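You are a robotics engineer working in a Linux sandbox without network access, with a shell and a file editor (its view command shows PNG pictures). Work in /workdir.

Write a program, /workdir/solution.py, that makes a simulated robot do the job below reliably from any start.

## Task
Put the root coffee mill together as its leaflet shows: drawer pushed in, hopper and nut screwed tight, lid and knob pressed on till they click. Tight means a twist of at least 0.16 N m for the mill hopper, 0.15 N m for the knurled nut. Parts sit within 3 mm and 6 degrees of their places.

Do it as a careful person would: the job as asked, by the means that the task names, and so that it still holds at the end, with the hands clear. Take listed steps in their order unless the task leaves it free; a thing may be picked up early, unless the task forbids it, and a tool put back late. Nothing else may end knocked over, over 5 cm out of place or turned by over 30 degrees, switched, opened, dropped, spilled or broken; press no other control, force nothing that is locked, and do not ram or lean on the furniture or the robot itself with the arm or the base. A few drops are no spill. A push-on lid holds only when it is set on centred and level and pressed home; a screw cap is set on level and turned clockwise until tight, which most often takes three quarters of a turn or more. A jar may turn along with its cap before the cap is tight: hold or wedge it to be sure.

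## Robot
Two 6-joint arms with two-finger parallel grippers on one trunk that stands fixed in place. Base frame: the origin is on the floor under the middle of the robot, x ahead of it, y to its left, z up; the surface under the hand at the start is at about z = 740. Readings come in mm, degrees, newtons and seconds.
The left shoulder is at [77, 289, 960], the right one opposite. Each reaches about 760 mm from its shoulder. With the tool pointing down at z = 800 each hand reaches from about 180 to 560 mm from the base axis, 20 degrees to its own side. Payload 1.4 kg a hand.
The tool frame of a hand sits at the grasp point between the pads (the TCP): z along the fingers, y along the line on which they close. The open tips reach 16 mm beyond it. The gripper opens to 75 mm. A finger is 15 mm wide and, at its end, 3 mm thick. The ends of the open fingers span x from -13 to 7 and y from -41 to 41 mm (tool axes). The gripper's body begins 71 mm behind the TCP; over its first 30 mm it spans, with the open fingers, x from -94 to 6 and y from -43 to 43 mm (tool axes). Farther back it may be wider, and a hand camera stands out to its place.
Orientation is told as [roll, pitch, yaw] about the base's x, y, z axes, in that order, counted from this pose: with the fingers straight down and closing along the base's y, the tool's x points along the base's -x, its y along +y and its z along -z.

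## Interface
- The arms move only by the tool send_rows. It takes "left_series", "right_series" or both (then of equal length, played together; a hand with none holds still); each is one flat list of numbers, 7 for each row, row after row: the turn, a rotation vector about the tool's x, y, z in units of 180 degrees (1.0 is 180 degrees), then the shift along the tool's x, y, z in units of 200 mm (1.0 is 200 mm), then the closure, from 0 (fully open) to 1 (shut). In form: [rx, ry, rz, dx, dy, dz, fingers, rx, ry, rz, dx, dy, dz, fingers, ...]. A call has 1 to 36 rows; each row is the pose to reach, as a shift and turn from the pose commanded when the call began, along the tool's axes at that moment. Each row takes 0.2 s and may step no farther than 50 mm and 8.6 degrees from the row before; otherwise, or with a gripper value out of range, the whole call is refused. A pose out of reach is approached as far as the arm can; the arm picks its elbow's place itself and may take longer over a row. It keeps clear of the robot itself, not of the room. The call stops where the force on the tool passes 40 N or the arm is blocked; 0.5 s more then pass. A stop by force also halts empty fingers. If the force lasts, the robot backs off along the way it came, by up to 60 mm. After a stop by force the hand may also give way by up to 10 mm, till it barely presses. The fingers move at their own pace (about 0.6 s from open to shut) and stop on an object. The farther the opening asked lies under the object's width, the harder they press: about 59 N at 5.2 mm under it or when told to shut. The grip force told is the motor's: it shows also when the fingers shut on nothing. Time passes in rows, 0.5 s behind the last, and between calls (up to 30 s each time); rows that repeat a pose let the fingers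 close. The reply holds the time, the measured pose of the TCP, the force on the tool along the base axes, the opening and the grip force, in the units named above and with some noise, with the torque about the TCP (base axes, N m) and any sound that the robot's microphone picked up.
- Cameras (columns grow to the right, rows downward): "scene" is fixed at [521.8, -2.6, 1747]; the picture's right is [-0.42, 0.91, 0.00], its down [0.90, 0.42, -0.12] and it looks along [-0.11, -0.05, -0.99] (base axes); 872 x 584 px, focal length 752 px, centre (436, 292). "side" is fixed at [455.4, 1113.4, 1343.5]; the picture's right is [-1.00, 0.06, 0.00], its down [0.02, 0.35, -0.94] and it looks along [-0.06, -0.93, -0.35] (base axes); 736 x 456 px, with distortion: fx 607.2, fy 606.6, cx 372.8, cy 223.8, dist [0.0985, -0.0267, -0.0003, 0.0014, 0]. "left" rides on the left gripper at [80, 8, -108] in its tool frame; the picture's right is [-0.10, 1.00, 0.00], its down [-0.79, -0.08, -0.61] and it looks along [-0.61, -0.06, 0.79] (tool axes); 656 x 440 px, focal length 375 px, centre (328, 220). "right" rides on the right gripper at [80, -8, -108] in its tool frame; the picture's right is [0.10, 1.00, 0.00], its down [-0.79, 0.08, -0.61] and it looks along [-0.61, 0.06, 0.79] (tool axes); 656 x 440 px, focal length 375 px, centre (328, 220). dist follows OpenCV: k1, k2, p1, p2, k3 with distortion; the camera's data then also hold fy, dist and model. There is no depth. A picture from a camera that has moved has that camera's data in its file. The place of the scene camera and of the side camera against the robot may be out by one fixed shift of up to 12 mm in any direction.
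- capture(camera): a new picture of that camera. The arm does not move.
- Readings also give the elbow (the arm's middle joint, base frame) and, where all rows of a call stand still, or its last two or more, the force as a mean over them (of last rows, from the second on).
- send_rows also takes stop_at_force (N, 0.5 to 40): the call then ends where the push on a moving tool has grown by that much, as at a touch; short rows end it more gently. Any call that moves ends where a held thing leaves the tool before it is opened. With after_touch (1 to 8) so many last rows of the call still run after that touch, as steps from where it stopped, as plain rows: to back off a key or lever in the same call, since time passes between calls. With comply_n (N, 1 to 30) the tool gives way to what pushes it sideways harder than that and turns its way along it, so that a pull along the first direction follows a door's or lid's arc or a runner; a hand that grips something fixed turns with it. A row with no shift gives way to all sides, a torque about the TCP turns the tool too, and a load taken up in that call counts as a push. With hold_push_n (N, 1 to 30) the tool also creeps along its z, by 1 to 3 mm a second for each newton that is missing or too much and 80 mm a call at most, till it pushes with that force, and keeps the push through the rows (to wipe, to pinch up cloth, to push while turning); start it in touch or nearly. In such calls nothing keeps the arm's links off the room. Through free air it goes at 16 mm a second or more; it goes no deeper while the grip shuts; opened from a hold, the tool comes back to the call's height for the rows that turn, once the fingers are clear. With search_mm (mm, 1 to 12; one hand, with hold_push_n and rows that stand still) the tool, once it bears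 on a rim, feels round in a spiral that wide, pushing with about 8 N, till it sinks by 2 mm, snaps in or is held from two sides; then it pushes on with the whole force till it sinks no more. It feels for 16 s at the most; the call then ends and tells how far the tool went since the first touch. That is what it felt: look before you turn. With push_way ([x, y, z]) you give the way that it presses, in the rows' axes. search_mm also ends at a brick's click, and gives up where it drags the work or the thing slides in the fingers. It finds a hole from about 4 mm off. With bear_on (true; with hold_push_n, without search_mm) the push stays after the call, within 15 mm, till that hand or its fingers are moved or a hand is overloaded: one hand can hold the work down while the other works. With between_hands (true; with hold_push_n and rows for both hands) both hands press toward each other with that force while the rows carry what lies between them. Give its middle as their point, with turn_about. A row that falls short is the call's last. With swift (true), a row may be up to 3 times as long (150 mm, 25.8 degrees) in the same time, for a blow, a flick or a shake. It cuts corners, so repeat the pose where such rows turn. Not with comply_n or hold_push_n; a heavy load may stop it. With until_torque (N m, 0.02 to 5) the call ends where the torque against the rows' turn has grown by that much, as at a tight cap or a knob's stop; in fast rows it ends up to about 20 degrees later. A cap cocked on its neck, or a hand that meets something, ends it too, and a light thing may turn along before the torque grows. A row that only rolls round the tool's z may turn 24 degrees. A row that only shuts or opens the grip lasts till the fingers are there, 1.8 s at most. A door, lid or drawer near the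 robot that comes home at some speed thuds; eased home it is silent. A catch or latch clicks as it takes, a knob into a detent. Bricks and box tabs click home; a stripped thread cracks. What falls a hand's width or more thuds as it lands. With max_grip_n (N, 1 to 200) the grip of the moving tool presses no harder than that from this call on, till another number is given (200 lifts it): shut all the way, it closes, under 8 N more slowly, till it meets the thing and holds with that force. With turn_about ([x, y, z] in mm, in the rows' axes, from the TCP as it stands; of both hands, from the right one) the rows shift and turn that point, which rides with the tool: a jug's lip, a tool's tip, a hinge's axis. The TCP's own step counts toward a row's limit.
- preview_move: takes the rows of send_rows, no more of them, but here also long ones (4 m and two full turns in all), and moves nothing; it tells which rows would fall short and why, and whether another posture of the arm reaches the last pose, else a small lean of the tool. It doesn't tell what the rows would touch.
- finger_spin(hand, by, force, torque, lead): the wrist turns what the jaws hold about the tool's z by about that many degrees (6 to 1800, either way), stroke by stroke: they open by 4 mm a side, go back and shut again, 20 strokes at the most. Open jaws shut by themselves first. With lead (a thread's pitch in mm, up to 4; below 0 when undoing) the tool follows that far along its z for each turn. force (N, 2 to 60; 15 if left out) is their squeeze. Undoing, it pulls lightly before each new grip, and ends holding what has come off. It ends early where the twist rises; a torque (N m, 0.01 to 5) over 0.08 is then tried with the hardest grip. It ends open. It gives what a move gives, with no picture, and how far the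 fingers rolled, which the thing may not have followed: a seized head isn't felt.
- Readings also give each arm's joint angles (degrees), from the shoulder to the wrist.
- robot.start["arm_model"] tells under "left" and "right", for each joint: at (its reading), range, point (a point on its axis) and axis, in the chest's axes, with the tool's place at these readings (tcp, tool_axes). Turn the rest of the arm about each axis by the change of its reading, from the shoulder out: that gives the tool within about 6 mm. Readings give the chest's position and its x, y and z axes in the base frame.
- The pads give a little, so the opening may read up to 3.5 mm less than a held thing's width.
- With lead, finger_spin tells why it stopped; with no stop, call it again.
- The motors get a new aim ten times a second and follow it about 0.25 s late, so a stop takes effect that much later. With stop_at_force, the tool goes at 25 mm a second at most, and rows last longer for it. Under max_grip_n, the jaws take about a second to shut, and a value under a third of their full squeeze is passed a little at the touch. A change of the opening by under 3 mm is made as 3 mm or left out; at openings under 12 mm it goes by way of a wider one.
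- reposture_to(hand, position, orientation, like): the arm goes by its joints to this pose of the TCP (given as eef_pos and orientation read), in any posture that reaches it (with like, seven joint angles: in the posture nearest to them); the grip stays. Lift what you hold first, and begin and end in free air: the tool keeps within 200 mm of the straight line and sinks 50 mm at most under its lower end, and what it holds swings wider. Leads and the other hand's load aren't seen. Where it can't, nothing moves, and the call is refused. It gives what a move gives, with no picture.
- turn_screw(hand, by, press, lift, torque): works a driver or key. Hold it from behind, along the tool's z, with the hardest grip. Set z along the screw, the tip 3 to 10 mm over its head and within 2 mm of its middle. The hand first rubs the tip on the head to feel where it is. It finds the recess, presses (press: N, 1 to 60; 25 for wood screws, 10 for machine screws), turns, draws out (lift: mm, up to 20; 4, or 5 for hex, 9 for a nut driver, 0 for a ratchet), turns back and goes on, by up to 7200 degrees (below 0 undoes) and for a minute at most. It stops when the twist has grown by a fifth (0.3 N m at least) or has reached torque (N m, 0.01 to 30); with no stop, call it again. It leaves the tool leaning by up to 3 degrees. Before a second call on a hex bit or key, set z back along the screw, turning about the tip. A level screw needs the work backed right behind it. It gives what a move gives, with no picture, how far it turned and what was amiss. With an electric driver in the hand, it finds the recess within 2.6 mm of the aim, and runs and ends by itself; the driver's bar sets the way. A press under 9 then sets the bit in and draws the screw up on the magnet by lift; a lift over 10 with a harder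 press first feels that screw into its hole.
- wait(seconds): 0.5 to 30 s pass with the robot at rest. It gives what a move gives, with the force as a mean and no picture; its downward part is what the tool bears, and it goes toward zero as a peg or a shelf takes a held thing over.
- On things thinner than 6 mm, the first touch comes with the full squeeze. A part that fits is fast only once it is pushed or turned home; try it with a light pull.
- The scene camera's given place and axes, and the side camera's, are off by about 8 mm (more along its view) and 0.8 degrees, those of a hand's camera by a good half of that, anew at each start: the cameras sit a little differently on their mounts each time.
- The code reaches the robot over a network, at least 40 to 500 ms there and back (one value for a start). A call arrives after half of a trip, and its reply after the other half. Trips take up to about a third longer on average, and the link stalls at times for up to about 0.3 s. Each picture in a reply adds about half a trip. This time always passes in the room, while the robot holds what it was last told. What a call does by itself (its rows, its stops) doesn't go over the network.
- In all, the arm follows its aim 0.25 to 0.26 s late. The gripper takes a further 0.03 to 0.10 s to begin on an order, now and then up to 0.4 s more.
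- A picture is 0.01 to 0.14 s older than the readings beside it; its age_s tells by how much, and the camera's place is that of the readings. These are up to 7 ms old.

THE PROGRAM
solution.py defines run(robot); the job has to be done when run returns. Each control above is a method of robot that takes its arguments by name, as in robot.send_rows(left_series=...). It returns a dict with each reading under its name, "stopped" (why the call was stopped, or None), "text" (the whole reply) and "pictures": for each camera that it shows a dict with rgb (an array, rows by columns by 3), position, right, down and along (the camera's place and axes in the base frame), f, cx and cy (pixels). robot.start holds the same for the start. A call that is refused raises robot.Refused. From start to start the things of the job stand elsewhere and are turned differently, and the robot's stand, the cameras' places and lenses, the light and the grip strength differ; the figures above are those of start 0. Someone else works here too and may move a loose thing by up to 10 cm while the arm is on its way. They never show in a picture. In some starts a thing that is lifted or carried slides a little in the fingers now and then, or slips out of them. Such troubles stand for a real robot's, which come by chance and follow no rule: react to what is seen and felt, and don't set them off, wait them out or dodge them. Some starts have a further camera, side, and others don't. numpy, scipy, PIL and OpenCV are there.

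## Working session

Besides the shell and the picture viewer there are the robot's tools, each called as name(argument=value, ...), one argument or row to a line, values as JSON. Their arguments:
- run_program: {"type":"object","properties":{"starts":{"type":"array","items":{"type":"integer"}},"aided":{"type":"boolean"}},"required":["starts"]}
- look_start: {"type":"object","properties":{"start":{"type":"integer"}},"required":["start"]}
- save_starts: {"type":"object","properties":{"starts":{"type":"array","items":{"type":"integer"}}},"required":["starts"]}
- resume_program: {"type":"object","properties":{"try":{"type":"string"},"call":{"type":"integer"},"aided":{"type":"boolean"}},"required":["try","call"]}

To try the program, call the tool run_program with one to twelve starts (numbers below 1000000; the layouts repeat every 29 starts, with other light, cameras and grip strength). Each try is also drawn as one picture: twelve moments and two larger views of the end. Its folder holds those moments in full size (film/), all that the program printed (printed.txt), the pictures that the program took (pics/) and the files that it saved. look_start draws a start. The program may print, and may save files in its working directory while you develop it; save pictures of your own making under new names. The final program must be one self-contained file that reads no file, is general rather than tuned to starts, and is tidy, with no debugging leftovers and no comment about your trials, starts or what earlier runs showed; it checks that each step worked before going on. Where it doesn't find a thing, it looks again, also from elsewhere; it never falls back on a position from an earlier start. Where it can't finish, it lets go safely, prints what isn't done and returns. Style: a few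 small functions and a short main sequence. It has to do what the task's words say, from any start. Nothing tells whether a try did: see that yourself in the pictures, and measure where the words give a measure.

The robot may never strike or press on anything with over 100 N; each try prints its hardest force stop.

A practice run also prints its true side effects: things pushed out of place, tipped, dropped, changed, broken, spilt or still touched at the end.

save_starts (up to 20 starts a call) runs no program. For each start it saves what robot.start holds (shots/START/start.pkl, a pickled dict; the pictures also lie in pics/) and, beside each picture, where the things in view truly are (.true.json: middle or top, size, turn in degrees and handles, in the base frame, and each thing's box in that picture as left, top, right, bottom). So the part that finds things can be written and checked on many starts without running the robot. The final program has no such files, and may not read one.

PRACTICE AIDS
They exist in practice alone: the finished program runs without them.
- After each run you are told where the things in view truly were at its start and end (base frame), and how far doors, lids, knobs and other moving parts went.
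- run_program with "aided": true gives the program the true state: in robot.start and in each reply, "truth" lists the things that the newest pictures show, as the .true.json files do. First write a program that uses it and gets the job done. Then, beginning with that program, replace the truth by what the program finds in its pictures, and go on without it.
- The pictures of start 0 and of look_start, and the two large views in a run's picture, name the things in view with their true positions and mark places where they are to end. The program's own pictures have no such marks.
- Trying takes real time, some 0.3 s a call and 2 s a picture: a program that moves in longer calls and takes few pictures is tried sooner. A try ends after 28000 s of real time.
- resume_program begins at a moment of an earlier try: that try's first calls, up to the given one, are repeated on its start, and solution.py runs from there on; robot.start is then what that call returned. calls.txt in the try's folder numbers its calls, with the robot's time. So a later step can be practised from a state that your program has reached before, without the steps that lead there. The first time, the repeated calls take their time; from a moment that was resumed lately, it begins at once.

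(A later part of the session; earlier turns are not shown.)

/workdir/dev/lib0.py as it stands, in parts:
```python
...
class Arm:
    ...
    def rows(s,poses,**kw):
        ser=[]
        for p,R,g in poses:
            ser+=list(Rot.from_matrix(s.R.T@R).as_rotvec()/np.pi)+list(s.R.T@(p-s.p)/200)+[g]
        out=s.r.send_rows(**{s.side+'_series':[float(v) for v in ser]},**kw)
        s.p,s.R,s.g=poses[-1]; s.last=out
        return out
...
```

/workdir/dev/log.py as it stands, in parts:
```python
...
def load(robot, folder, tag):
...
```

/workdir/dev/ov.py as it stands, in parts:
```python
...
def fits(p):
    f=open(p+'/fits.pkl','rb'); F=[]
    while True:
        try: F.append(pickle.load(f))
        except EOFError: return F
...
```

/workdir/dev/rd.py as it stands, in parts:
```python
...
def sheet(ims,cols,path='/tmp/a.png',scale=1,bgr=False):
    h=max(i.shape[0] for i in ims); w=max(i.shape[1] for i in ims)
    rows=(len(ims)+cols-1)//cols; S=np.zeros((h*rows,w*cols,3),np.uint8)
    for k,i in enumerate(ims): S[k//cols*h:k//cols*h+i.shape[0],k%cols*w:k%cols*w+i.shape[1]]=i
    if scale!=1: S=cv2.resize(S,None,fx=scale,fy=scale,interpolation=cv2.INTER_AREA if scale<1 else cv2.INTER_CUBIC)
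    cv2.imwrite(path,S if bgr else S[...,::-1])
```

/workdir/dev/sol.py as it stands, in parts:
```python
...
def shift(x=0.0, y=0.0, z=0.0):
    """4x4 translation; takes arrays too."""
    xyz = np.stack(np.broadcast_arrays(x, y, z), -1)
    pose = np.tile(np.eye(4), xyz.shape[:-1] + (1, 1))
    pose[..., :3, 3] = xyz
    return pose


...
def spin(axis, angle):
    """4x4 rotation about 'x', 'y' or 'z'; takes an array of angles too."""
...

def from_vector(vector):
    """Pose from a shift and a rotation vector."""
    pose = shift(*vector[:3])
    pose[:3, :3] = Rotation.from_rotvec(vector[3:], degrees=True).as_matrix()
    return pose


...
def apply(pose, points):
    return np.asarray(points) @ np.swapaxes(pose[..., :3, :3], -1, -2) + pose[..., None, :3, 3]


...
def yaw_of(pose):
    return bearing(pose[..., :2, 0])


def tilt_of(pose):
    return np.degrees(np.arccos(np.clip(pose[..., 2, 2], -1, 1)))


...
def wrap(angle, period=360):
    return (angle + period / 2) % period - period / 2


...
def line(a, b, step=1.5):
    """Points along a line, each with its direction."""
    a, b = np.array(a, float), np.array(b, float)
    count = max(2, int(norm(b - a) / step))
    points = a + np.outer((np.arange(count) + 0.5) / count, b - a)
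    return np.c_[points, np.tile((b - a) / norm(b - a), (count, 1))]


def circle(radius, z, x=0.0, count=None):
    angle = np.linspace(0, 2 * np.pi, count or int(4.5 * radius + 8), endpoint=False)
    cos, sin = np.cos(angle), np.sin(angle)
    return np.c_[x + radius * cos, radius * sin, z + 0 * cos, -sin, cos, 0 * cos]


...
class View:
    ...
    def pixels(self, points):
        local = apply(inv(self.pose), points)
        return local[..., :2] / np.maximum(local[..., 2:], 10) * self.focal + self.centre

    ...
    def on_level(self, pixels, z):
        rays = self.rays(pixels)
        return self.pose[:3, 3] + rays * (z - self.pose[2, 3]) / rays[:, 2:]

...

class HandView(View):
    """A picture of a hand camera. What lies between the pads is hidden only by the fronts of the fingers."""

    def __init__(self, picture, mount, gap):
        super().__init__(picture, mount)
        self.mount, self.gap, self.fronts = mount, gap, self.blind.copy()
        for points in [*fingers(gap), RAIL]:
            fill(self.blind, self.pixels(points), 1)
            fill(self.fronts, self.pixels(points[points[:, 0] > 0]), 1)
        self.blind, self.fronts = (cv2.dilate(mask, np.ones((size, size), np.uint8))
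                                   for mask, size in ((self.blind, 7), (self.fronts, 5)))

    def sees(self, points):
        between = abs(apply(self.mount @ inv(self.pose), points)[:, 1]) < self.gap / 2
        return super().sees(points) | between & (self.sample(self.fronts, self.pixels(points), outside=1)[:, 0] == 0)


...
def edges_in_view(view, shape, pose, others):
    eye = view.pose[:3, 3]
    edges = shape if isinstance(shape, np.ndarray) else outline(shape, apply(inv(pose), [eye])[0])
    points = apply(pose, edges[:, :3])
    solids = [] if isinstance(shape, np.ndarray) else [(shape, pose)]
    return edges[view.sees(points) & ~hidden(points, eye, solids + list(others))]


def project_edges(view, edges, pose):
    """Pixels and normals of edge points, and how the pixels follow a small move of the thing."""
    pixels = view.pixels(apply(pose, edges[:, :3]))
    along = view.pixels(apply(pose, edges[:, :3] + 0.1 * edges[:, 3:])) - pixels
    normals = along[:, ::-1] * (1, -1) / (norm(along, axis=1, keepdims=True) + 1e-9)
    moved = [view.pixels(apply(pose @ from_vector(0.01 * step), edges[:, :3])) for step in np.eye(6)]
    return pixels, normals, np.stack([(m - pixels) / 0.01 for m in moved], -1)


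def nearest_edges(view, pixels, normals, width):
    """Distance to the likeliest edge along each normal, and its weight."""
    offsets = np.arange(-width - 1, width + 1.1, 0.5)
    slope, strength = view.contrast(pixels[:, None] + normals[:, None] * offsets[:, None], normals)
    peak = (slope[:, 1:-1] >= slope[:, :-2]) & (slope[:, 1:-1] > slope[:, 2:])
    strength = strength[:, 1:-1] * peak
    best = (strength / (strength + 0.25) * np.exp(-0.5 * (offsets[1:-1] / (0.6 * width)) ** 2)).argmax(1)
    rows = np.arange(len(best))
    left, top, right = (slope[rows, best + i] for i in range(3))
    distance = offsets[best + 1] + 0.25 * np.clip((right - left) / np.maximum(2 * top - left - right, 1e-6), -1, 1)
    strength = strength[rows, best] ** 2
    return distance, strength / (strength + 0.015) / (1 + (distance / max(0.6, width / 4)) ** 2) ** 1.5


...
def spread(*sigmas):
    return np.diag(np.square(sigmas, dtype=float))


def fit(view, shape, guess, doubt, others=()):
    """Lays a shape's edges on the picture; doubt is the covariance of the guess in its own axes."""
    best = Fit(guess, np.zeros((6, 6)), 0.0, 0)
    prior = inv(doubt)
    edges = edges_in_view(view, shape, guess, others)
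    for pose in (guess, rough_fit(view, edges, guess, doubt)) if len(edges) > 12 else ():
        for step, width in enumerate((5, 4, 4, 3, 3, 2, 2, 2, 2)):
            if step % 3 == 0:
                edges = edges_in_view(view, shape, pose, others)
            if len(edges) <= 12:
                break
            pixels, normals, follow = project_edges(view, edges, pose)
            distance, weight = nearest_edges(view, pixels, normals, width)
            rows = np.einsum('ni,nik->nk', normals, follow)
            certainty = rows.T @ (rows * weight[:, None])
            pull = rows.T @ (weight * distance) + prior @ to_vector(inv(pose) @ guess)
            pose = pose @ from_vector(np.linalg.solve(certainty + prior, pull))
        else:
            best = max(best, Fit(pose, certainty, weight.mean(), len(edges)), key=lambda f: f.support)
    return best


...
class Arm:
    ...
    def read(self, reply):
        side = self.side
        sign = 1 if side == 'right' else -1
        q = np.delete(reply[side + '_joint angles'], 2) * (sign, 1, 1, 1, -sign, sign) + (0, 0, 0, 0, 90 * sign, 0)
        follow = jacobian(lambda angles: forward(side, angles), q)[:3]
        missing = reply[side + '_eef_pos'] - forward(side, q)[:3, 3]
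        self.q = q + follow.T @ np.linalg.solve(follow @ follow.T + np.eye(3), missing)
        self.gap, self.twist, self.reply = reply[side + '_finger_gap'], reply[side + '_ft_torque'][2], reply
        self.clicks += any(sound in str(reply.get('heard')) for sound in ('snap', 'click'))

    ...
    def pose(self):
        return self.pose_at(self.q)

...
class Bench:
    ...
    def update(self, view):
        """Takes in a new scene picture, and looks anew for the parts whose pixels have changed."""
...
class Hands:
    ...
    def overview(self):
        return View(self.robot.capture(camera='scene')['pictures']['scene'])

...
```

```bash
cd /workdir; cat > /tmp/tleaf2.py <<'E'
import sys,time; sys.path.insert(0,'/workdir/dev'); import ck, numpy as np, glob, json, pickle, os, cv2, rd
np.set_printoptions(precision=1,suppress=True,linewidth=200)
res=[]; ims=[]
for run in sorted(glob.glob('/workdir/runs/05[0156]_*')):
    run=os.path.basename(run); l=int(run.split('start')[1])%29
    try: G,h=ck.get(run,0)
    except Exception as e: continue
    globals().update({k:G[k] for k in ('line','fit','spread','inv','apply','yaw_of','wrap','merit','shift')})
    b=h.bench; v=b.overview
    c=[(0,-210,0),(0,210,0),(0,210,320),(0,-210,320)]
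    edges=np.vstack([line(a,b_,4) for a,b_ in zip(c,c[1:]+c[:1])])
    f=fit(v,edges,b.leaflet,spread(10,10,8,0.5,1,2))
    def d(p):
        ne=p[:2,0]/np.linalg.norm(p[:2,0]); eye=v.pose[:3,3]; foot=v.on_level(v.pixels(p[None,:3,3]),740)[0]
        return '%.0f %.0f yaw %.1f'%((b.mill[:3,3]-foot)[:2]@ne,(b.mill[:3,3]-foot)[:2]@[-ne[1],ne[0]],wrap(yaw_of(p)-yaw_of(b.mill)))
    res.append((l,f'{run} L{l} old {d(b.leaflet)} new {d(f.pose)} z {f.pose[2,3]-740:.0f} s {f.support:.2f} n {f.count}'))
    if run in ('056_start239','055_start219','055_start210','056_start245'):
        im=np.ascontiguousarray(v.rgb.astype(np.uint8))
        for p,col in ((b.leaflet,(255,0,0)),(f.pose,(0,255,0))):
            for x,y in v.pixels(apply(p,edges[:,:3])): cv2.circle(im,(int(round(x)),int(round(y))),0,col,-1)
        ims.append(im)
for r in sorted(res): print(r[1])
rd.sheet(ims,2)
E
rm -f /tmp/a.png; OMP_NUM_THREADS=1 timeout 550 python3 /tmp/tleaf2.py
```

```text
055_start203 L0 old 140 -1 yaw 2.5 new 139 7 yaw -1.0 z -14 s 0.67 n 244
056_start233 L1 old 189 -33 yaw 2.5 new 193 -39 yaw 3.5 z 24 s 0.75 n 224
050_start148 L3 old 164 -101 yaw 3.8 new 168 -99 yaw 3.4 z 16 s 0.68 n 316
055_start206 L3 old 166 -92 yaw 2.5 new 172 -100 yaw 3.3 z 21 s 0.85 n 255
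056_start236 L4 old 180 7 yaw 2.5 new 167 9 yaw 2.2 z -4 s 0.62 n 324
050_start150 L5 old 97 51 yaw -3.8 new 103 50 yaw -4.0 z 25 s 0.86 n 210
051_start179 L5 old 97 51 yaw -3.8 new 106 49 yaw -2.7 z 32 s 0.83 n 237
055_start208 L5 old 98 49 yaw -2.5 new 101 50 yaw -3.7 z 16 s 0.86 n 214
056_start237 L5 old 99 47 yaw -1.2 new 101 51 yaw -4.5 z 18 s 0.71 n 260
056_start266 L5 old 92 51 yaw -3.8 new 84 52 yaw -3.4 z 0 s 0.66 n 370
050_start151 L6 old 196 8 yaw 2.5 new 203 9 yaw 3.2 z 4 s 0.92 n 222
055_start209 L6 old 201 11 yaw 2.5 new 205 11 yaw 2.5 z 13 s 0.87 n 207
050_start152 L7 old 124 -47 yaw -3.8 new 127 -46 yaw -3.4 z 10 s 0.89 n 236
051_start181 L7 old 122 -50 yaw -2.5 new 114 -48 yaw -3.1 z 8 s 0.56 n 285
055_start210 L7 old 122 -50 yaw -2.5 new 114 -46 yaw -3.2 z 7 s 0.59 n 327
056_start239 L7 old 97 -46 yaw -2.5 new 106 -45 yaw -1.9 z -18 s 0.62 n 369
055_start211 L8 old 188 48 yaw -2.5 new 186 38 yaw -0.1 z -7 s 0.67 n 370
055_start212 L9 old 184 -10 yaw 0.0 new 190 -15 yaw 0.0 z 12 s 0.90 n 234
056_start242 L10 old 144 -56 yaw -3.8 new 151 -53 yaw -4.6 z 10 s 0.73 n 292
050_start156 L11 old 200 -80 yaw 0.0 new 202 -81 yaw -1.1 z 20 s 0.78 n 279
056_start243 L11 old 191 -93 yaw 2.5 new 186 -92 yaw 0.5 z 2 s 0.64 n 368
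051_start186 L12 old 152 -25 yaw -3.8 new 161 -37 yaw -0.1 z 20 s 0.79 n 266
056_start244 L12 old 156 -23 yaw -2.5 new 162 -34 yaw -0.8 z 22 s 0.83 n 229
051_start187 L13 old 138 -31 yaw 8.8 new 141 -30 yaw 8.5 z 16 s 0.92 n 260
055_start216 L13 old 133 -29 yaw 10.0 new 139 -28 yaw 8.7 z 3 s 0.90 n 208
056_start245 L13 old 130 -15 yaw 5.0 new 134 -10 yaw 3.8 z -2 s 0.43 n 302
050_start159 L14 old 195 5 yaw 0.0 new 204 -5 yaw 2.1 z 21 s 0.84 n 246
051_start188 L14 old 195 -4 yaw 2.5 new 199 -2 yaw 1.3 z 18 s 0.90 n 232
055_start217 L14 old 189 4 yaw 0.0 new 197 -4 yaw 1.7 z 9 s 0.90 n 231
056_start246 L14 old 195 -4 yaw 1.2 new 200 -4 yaw 1.4 z 11 s 0.77 n 281
051_start189 L15 old 165 25 yaw 0.0 new 168 25 yaw -0.8 z 15 s 0.89 n 236
056_start247 L15 old 170 24 yaw -1.2 new 171 23 yaw -1.3 z 20 s 0.89 n 220
050_start161 L16 old 185 -4 yaw 1.2 new 191 -3 yaw 1.7 z 21 s 0.80 n 223
051_start190 L16 old 185 -3 yaw 2.5 new 187 -2 yaw 2.4 z 2 s 0.82 n 234
055_start219 L16 old 175 15 yaw 0.0 new 180 20 yaw -2.3 z 2 s 0.58 n 370
051_start191 L17 old 160 23 yaw -1.2 new 168 21 yaw -0.2 z -20 s 0.59 n 352
050_start163 L18 old 189 -22 yaw 5.0 new 195 -20 yaw 4.4 z 9 s 0.82 n 268
055_start221 L18 old 185 -4 yaw 1.2 new 183 2 yaw -1.3 z -25 s 0.54 n 370
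056_start250 L18 old 189 -22 yaw 3.8 new 194 -23 yaw 4.6 z 10 s 0.78 n 245
051_start193 L19 old 188 -42 yaw 2.5 new 180 -46 yaw 2.9 z -5 s 0.60 n 327
050_start165 L20 old 148 -110 yaw 3.8 new 152 -112 yaw 3.3 z 26 s 0.90 n 185
051_start194 L20 old 148 -105 yaw 3.8 new 149 -114 yaw 4.5 z 14 s 0.87 n 194
055_start223 L20 old 145 -106 yaw 2.5 new 149 -117 yaw 3.7 z 16 s 0.80 n 235
051_start196 L22 old 189 -31 yaw 0.0 new 191 -28 yaw -1.7 z -3 s 0.44 n 249
050_start170 L25 old 178 -10 yaw -6.2 new 184 -14 yaw -6.7 z 11 s 0.89 n 200
050_start172 L27 old 171 13 yaw 2.5 new 179 8 yaw 3.2 z 5 s 0.93 n 248
051_start201 L27 old 170 20 yaw 0.0 new 180 7 yaw 2.6 z 21 s 0.83 n 211
050_start173 L28 old 151 28 yaw 2.5 new 170 31 yaw 2.4 z 7 s 0.51 n 339
```

View /tmp/a.png

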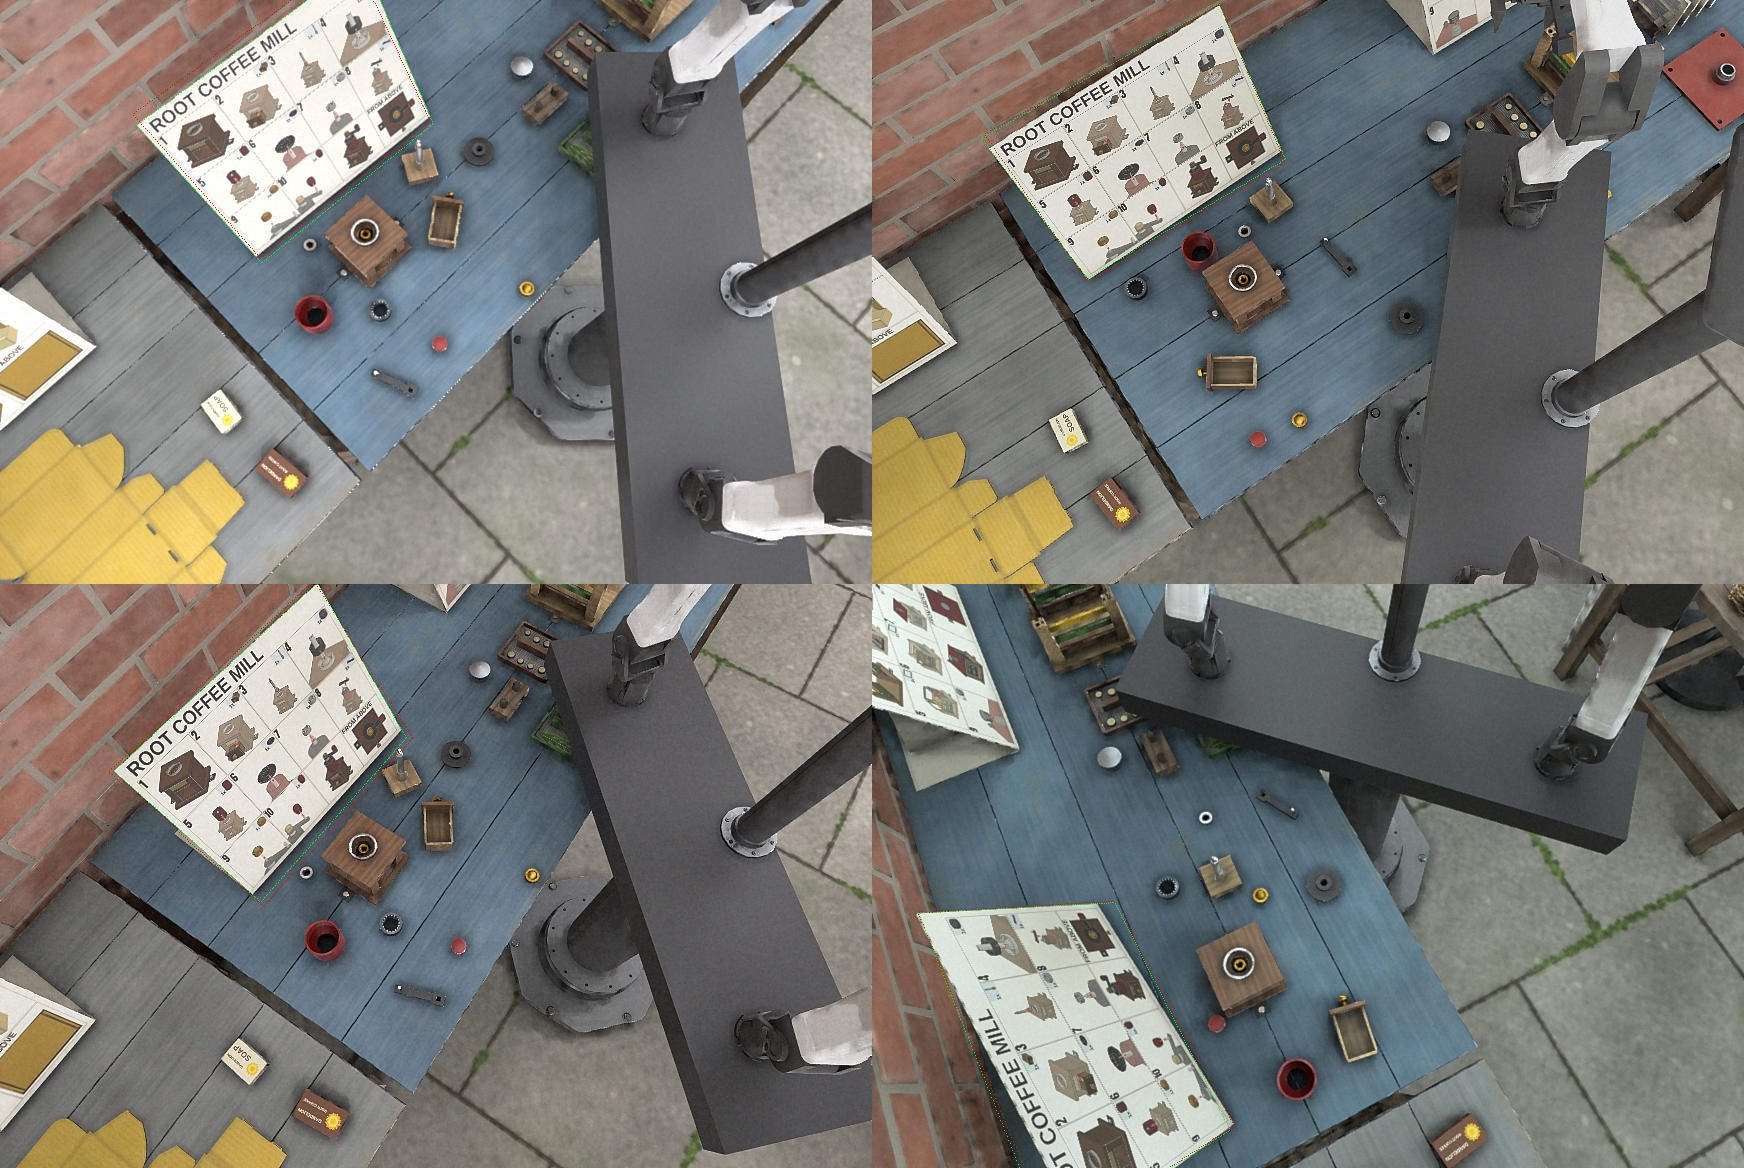

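```bash
cd /workdir; cat > /tmp/tleaf3.py <<'E'
import sys,time; sys.path.insert(0,'/workdir/dev'); import ck, numpy as np, glob, json, pickle, os, cv2, rd
np.set_printoptions(precision=2,suppress=True,linewidth=200)
B=[]
for run in ['056_start239','055_start219','055_start210','056_start245','056_start266','056_start236','055_start211','056_start243','055_start221','051_start191','051_start193','050_start173']:
    G,h=ck.get(run,0); B.append(h.bench)
globals().update({k:G[k] for k in ('line','fit','spread','inv','apply','yaw_of','wrap','merit','shift','spin')})
for W,H in ((210,320),(210,305),(210,297),(210,290),(210,280),(205,297),(205,290),(200,283)):
    c=[(0,-W,0),(0,W,0),(0,W,H),(0,-W,H)]
    edges=np.vstack([line(a,b_,4) for a,b_ in zip(c,c[1:]+c[:1])])
    F=[fit(b.overview,edges,b.leaflet@shift(z=(320-H)/2),spread(14,10,10,0.5,2,3)) for b in B]
    print(W,H,np.array([f.support for f in F]),'z',np.array([f.pose[2,3]-740 for f in F]).round(),'lean',np.mean([G['tilt_of'](f.pose) for f in F]).round(1))
E
OMP_NUM_THREADS=1 timeout 550 python3 /tmp/tleaf3.py
```

```text
210 320 [0.58 0.58 0.55 0.68 0.59 0.51 0.56 0.64 0.55 0.69 0.59 0.63] z [-28.  -1.   4.   2.  10.  -8. -11.   2. -27. -22.  -5.  12.] lean 28.5
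210 305 [0.82 0.87 0.85 0.85 0.8  0.85 0.83 0.8  0.87 0.85 0.84 0.84] z [-11.  12.  20.  19.  11.   8.   3.  11.   1.  -9.   8.  24.] lean 29.0
210 297 [0.84 0.84 0.86 0.82 0.8  0.84 0.81 0.83 0.84 0.85 0.84 0.86] z [ 2. 21. 28. 27. 21. 16. 13. 29. 17. -2. 15. 35.] lean 31.2
210 290 [0.74 0.71 0.78 0.72 0.76 0.74 0.75 0.66 0.72 0.79 0.74 0.77] z [11. 30. 35. 34. 30. 24. 21. 43. 29.  6. 23. 43.] lean 33.6
210 280 [0.66 0.72 0.76 0.64 0.72 0.64 0.73 0.58 0.64 0.74 0.65 0.7 ] z [27. 40. 46. 47. 41. 36. 31. 62. 50. 20. 36. 57.] lean 37.7
205 297 [0.84 0.88 0.86 0.86 0.83 0.87 0.84 0.82 0.87 0.9  0.86 0.84] z [13. 44. 44. 42. 34. 33. 27. 38. 34. 24. 34. 56.] lean 29.2
205 290 [0.84 0.85 0.86 0.82 0.81 0.84 0.81 0.82 0.84 0.88 0.83 0.85] z [23. 53. 52. 49. 43. 39. 36. 54. 47. 31. 41. 65.] lean 31.2
200 283 [0.84 0.74 0.69 0.59 0.82 0.84 0.82 0.51 0.84 0.86 0.84 0.69] z [45. 64. 25. 33. 65. 63. 59. 39. 78. 63. 66. 48.] lean 33.3
```

```bash
cd /workdir; cat dev/ov.py; grep -n "fits.pkl" -B8 -A8 dev/log.py | head -80; grep -n "LEAFLET" src/*.py
```

```text
"""ov.py RUN n1 n2 .. | all | name : overlays of the fits; -z zoom crops"""
import sys,pickle,glob,cv2,numpy as np; sys.path.insert(0,'/workdir/dev'); import rd
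def fits(p):
    f=open(p+'/fits.pkl','rb'); F=[]
    while True:
        try: F.append(pickle.load(f))
        except EOFError: return F
if __name__=='__main__':
    a=sys.argv[1:]; opt={x[1]:x[2:] for x in a if x[0]=='-'}; a=[x for x in a if x[0]!='-']
    p=sorted(glob.glob(f'/workdir/runs/{a[0]}*'))[0]; L=rd.load(p,False); F=fits(p); ims=[]
    ns=[]
    for x in a[1:]:
        if x.isdigit(): ns.append(int(x))
        elif ':' in x: lo,hi=map(int,x.split(':')); ns+=[n for n in range(lo,min(hi+1,len(L))) if L[n][2]['pictures']]
        else: ns+=sorted({f['n'] for f in F if x in('all',f['name'])})
    z=float(opt.get('z') or 1)
    for n in ns:
        im=cv2.imdecode(np.frombuffer(list(L[n][2]['pictures'].values())[0]['rgb'],np.uint8),1); h,w=im.shape[:2]
        cx,cy=map(int,opt['c'].split(',')) if 'c' in opt else (w/2,h/2)
        W,H=(int(opt['w']),int(opt['w'])) if 'w' in opt else (656,440)
        M=np.array([[z,0,W/2-z*cx],[0,z,H/2-z*cy]]); im=cv2.warpAffine(im,M,(W,H),flags=cv2.INTER_CUBIC); k=0
        for f in F:
            if f['n']==n and f['count'] and 'n' not in opt:
                for px,col in list(zip(f['px'],((255,128,0),(0,255,0) if f['name']=='mill' else (255,0,255))))[0 if 'g' in opt else 1:]:
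                    for u in px*z+M[:,2]:
                        if 0<=u[0]<W-1 and 0<=u[1]<H-1: im[int(round(u[1])),int(round(u[0]))]=col
                k+=1; cv2.putText(im,f"{f['name']} {f['support']:.2f}",(3,14+14*k),0,0.45,(0,255,255),1)
        cv2.putText(im,str(n),(3,14),0,0.5,(255,255,255),1); ims.append(im)
    rd.sheet(ims,int(opt.get('k') or min(len(ims),3)),scale=float(opt.get('s') or 1),bgr=True)
19-            t0 = _time.time(); out = fn(**kw); s.wall[name] = s.wall.get(name, 0) + _time.time() - t0; s.n += 1; s._put(name, kw, out); s.t = out.get('t', s.t)
20-            if s.t > _CAP[0]: raise RuntimeError('time cap')
21-            extra = {k: str(v)[:110] for k, v in out.items() if k not in ('text', 't', 'pictures', 'truth') and not k.startswith(('left', 'right', 'chest', 'stopped in')) and v is not None}
22-            extra.pop('stops so far', 0)
23-            if name != 'capture' and 'out of reach' in out['text']: extra['reach'] = out['text'][out['text'].index('out of reach'):][40:170]
24-            if name != 'capture' and extra: dbg('EVENT', extra)
25-            return out
26-        return call
27:_QUIET = []; _fit = fit; _FITS = open('fits.pkl', 'wb')
28-def fit(view, shape, guess, doubt, others=()):
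29-    f = _fit(view, shape, guess, doubt, others)
30-    if _QUIET: _QUIET.append((view, shape, guess, doubt, others, f)); return f
31-    return _note(view, shape, guess, doubt, others, f)
32-def _note(view, shape, guess, doubt, others, f):
33-    name = next((n for n, s in SHAPES.items() if s is shape), 'fingers' if isinstance(shape, np.ndarray) else 'mill' if shape[0] is BODY[0] else 'other')
34-    px = [view.pixels(apply(p, e[:, :3])) if len(e) else np.zeros((0, 2)) for p in (guess, f.pose) for e in [edges_in_view(view, shape, p, others)]]
35-    _pk.dump(dict(n=_ROBOT[0].n, name=name, px=px, support=f.support, count=f.count, view=view.pose, guess=guess, pose=f.pose, doubt=doubt, certainty=f.certainty, others=[([(type(s).__name__, vars(s)) for s in sh if not isinstance(s, Placed)], p) for sh, p in others], placed=[(next(n for n in SHAPES if SHAPES[n] is s.shape), s.pose) for s in shape if isinstance(s, Placed)]), _FITS); _FITS.flush()
src/2_shapes.py:157:LEAFLET, LEAFLET_LEAN = [Box('paper', (-150, 0), (-210, 210), (0, 320))], spin('y', -34)
src/5_bench.py:122:        inside, outside = (view.sample(bright, view.pixels(apply(poses @ LEAFLET_LEAN, points))).mean(1)
src/5_bench.py:125:    return best @ LEAFLET_LEAN
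src/5_bench.py:164:        things.update(mill=(BODY + LUGS, self.mill), leaflet=(LEAFLET, self.leaflet), trunk=(TRUNK, self.trunk))
```

```bash
cd /workdir; cat > /tmp/tleaf4.py <<'E'
import sys,time; sys.path.insert(0,'/workdir/dev'); import ck, numpy as np, glob, json, pickle, os, cv2, rd, ov
np.set_printoptions(precision=1,suppress=True,linewidth=200)
ims=[]
for run in ['056_start239','055_start210','056_start237','055_start216']:
    G,h=ck.get(run,0); b=h.bench
    globals().update({k:G[k] for k in ('line','fit','spread','inv','apply','yaw_of','wrap','merit','shift','spin','View','project_edges','nearest_edges','from_vector','edges_in_view','tilt_of','HandView')})
    W,H=210,297
    c=[(0,-W,0),(0,W,0),(0,W,H),(0,-W,H)]
    edges=np.vstack([line(a,b_,4) for a,b_ in zip(c,c[1:]+c[:1])])
    g=b.leaflet@spin('y',4)@shift(z=9)
    f=fit(b.overview,edges,g,spread(14,10,10,0.5,1,3)); P=inv(b.mill)@f.pose
    eye=apply(inv(b.mill),b.overview.pose[None,:3,3])[0]
    def desc(P): 
        n=P[:2,0]/np.linalg.norm(P[:2,0]); foot=P[:3,3]-P[:3,2]*P[2,3]/P[2,2]
        return 'd %.0f along %.0f z %.0f lean %.1f yaw %.1f'%(-foot[:2]@n,-foot[:2]@[-n[1],n[0]],P[2,3],tilt_of(P),yaw_of(P))
    print(run,'old',desc(inv(b.mill)@b.leaflet),'| scene',desc(P))
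    P[:3,3]=eye+(P[:3,3]-eye)*(8-eye[2])/(P[2,3]-eye[2]); print('   scene, level',desc(P))
    L=rd.load('/workdir/runs/'+run,False); V=[]
    for F in ov.fits('/workdir/runs/'+run):
        if F['name']=='mill' and F['support']>0.45 and F['count']>500 and L[F['n']][2]['pictures']:
            cam,pc=list(L[F['n']][2]['pictures'].items())[0]
            if cam=='scene': continue
            pc=dict(pc); pc['rgb']=cv2.imdecode(np.frombuffer(pc['rgb'],np.uint8),1)[...,::-1]
            arm=h.arms[cam=='right']; v=HandView(pc,arm.mount,L[F['n']][2][cam+'_finger_gap']); v.pose=inv(F['pose'])@F['view']; V.append(v)
    V=V[:25]
    for width in (30,20,20,12,12,8,8,5,5,3,3):
        A=np.eye(6)*1e-3; B=np.zeros(6); ws=[]
        for v in V:
            e=edges[apply(inv(v.pose)@P,edges[:,:3])[:,2]>30]
            e=edges_in_view(v,e,P,[(G['BODY'],np.eye(4))]) if len(e) else e
            if len(e)<5: continue
            px,nm,fo=project_edges(v,e,P); d,w=nearest_edges(v,px,nm,width); rows=np.einsum('ni,nik->nk',nm,fo)
            A+=rows.T@(rows*w[:,None]); B+=rows.T@(w*d); ws+=list(w)
        P=P@from_vector(np.linalg.solve(A,B))
    print('   hands',len(V),desc(P),'support %.2f'%np.mean(ws),len(ws))
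    for v in V[1:12:4]:
        im=np.ascontiguousarray(v.rgb.astype(np.uint8))
        for x,y in v.pixels(apply(P,edges[:,:3])): cv2.circle(im,(int(round(x)),int(round(y))),1,(255,0,0),-1)
        ims.append(im)
rd.sheet(ims,3,scale=0.8)
E
rm -f /tmp/a.png; OMP_NUM_THREADS=1 timeout 550 python3 /tmp/tleaf4.py
```

```text
056_start239 old d 97 along -46 z 0 lean 34.0 yaw -2.5 | scene d 124 along -50 z 2 lean 30.4 yaw -2.1
   scene, level d 118 along -48 z 8 lean 30.4 yaw -2.1Traceback (most recent call last):
  File "/tmp/tleaf4.py", line 24, in <module>
    arm=h.arms[cam=='right']; v=HandView(pc,arm.mount,L[F['n']][2][cam+'_finger_gap']); v.pose=inv(F['pose'])@F['view']; V.append(v)
                                                      ~~~~~~~~~~~~^^^^^^^^^^^^^^^^^^^
KeyError: 'left_finger_gap'
```

```bash
cd /workdir; sed -i "s/L\[F\['n'\]\]\[2\]\[cam+'_finger_gap'\]/next(L[k][2][cam+'_finger_gap'] for k in range(F['n'],-1,-1) if cam+'_finger_gap' in L[k][2])/" /tmp/tleaf4.py; rm -f /tmp/a.png; OMP_NUM_THREADS=1 timeout 550 python3 /tmp/tleaf4.py
```

```text
056_start239 old d 97 along -46 z 0 lean 34.0 yaw -2.5 | scene d 124 along -50 z 2 lean 30.4 yaw -2.1
   scene, level d 118 along -48 z 8 lean 30.4 yaw -2.1
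   hands 25 d 122 along -48 z 6 lean 30.2 yaw -3.3 support 0.75 1691
055_start210 old d 122 along -50 z 0 lean 34.0 yaw -2.5 | scene d 100 along -45 z 28 lean 30.7 yaw -3.0
   scene, level d 122 along -48 z 8 lean 30.7 yaw -3.0
   hands 25 d 122 along -47 z 6 lean 30.0 yaw -3.5 support 0.73 1706
056_start237 old d 99 along 47 z 0 lean 34.0 yaw -1.2 | scene d 91 along 49 z 11 lean 30.9 yaw -3.2
   scene, level d 94 along 49 z 8 lean 30.9 yaw -3.2
   hands 25 d 97 along 47 z 5 lean 29.0 yaw -3.0 support 0.58 2061
055_start216 old d 133 along -29 z 0 lean 34.0 yaw 10.0 | scene d 137 along -29 z 1 lean 30.5 yaw 9.1
   scene, level d 129 along -29 z 8 lean 30.5 yaw 9.1
   hands 25 d 134 along -28 z 6 lean 31.1 yaw 8.3 support 0.59 1537
```

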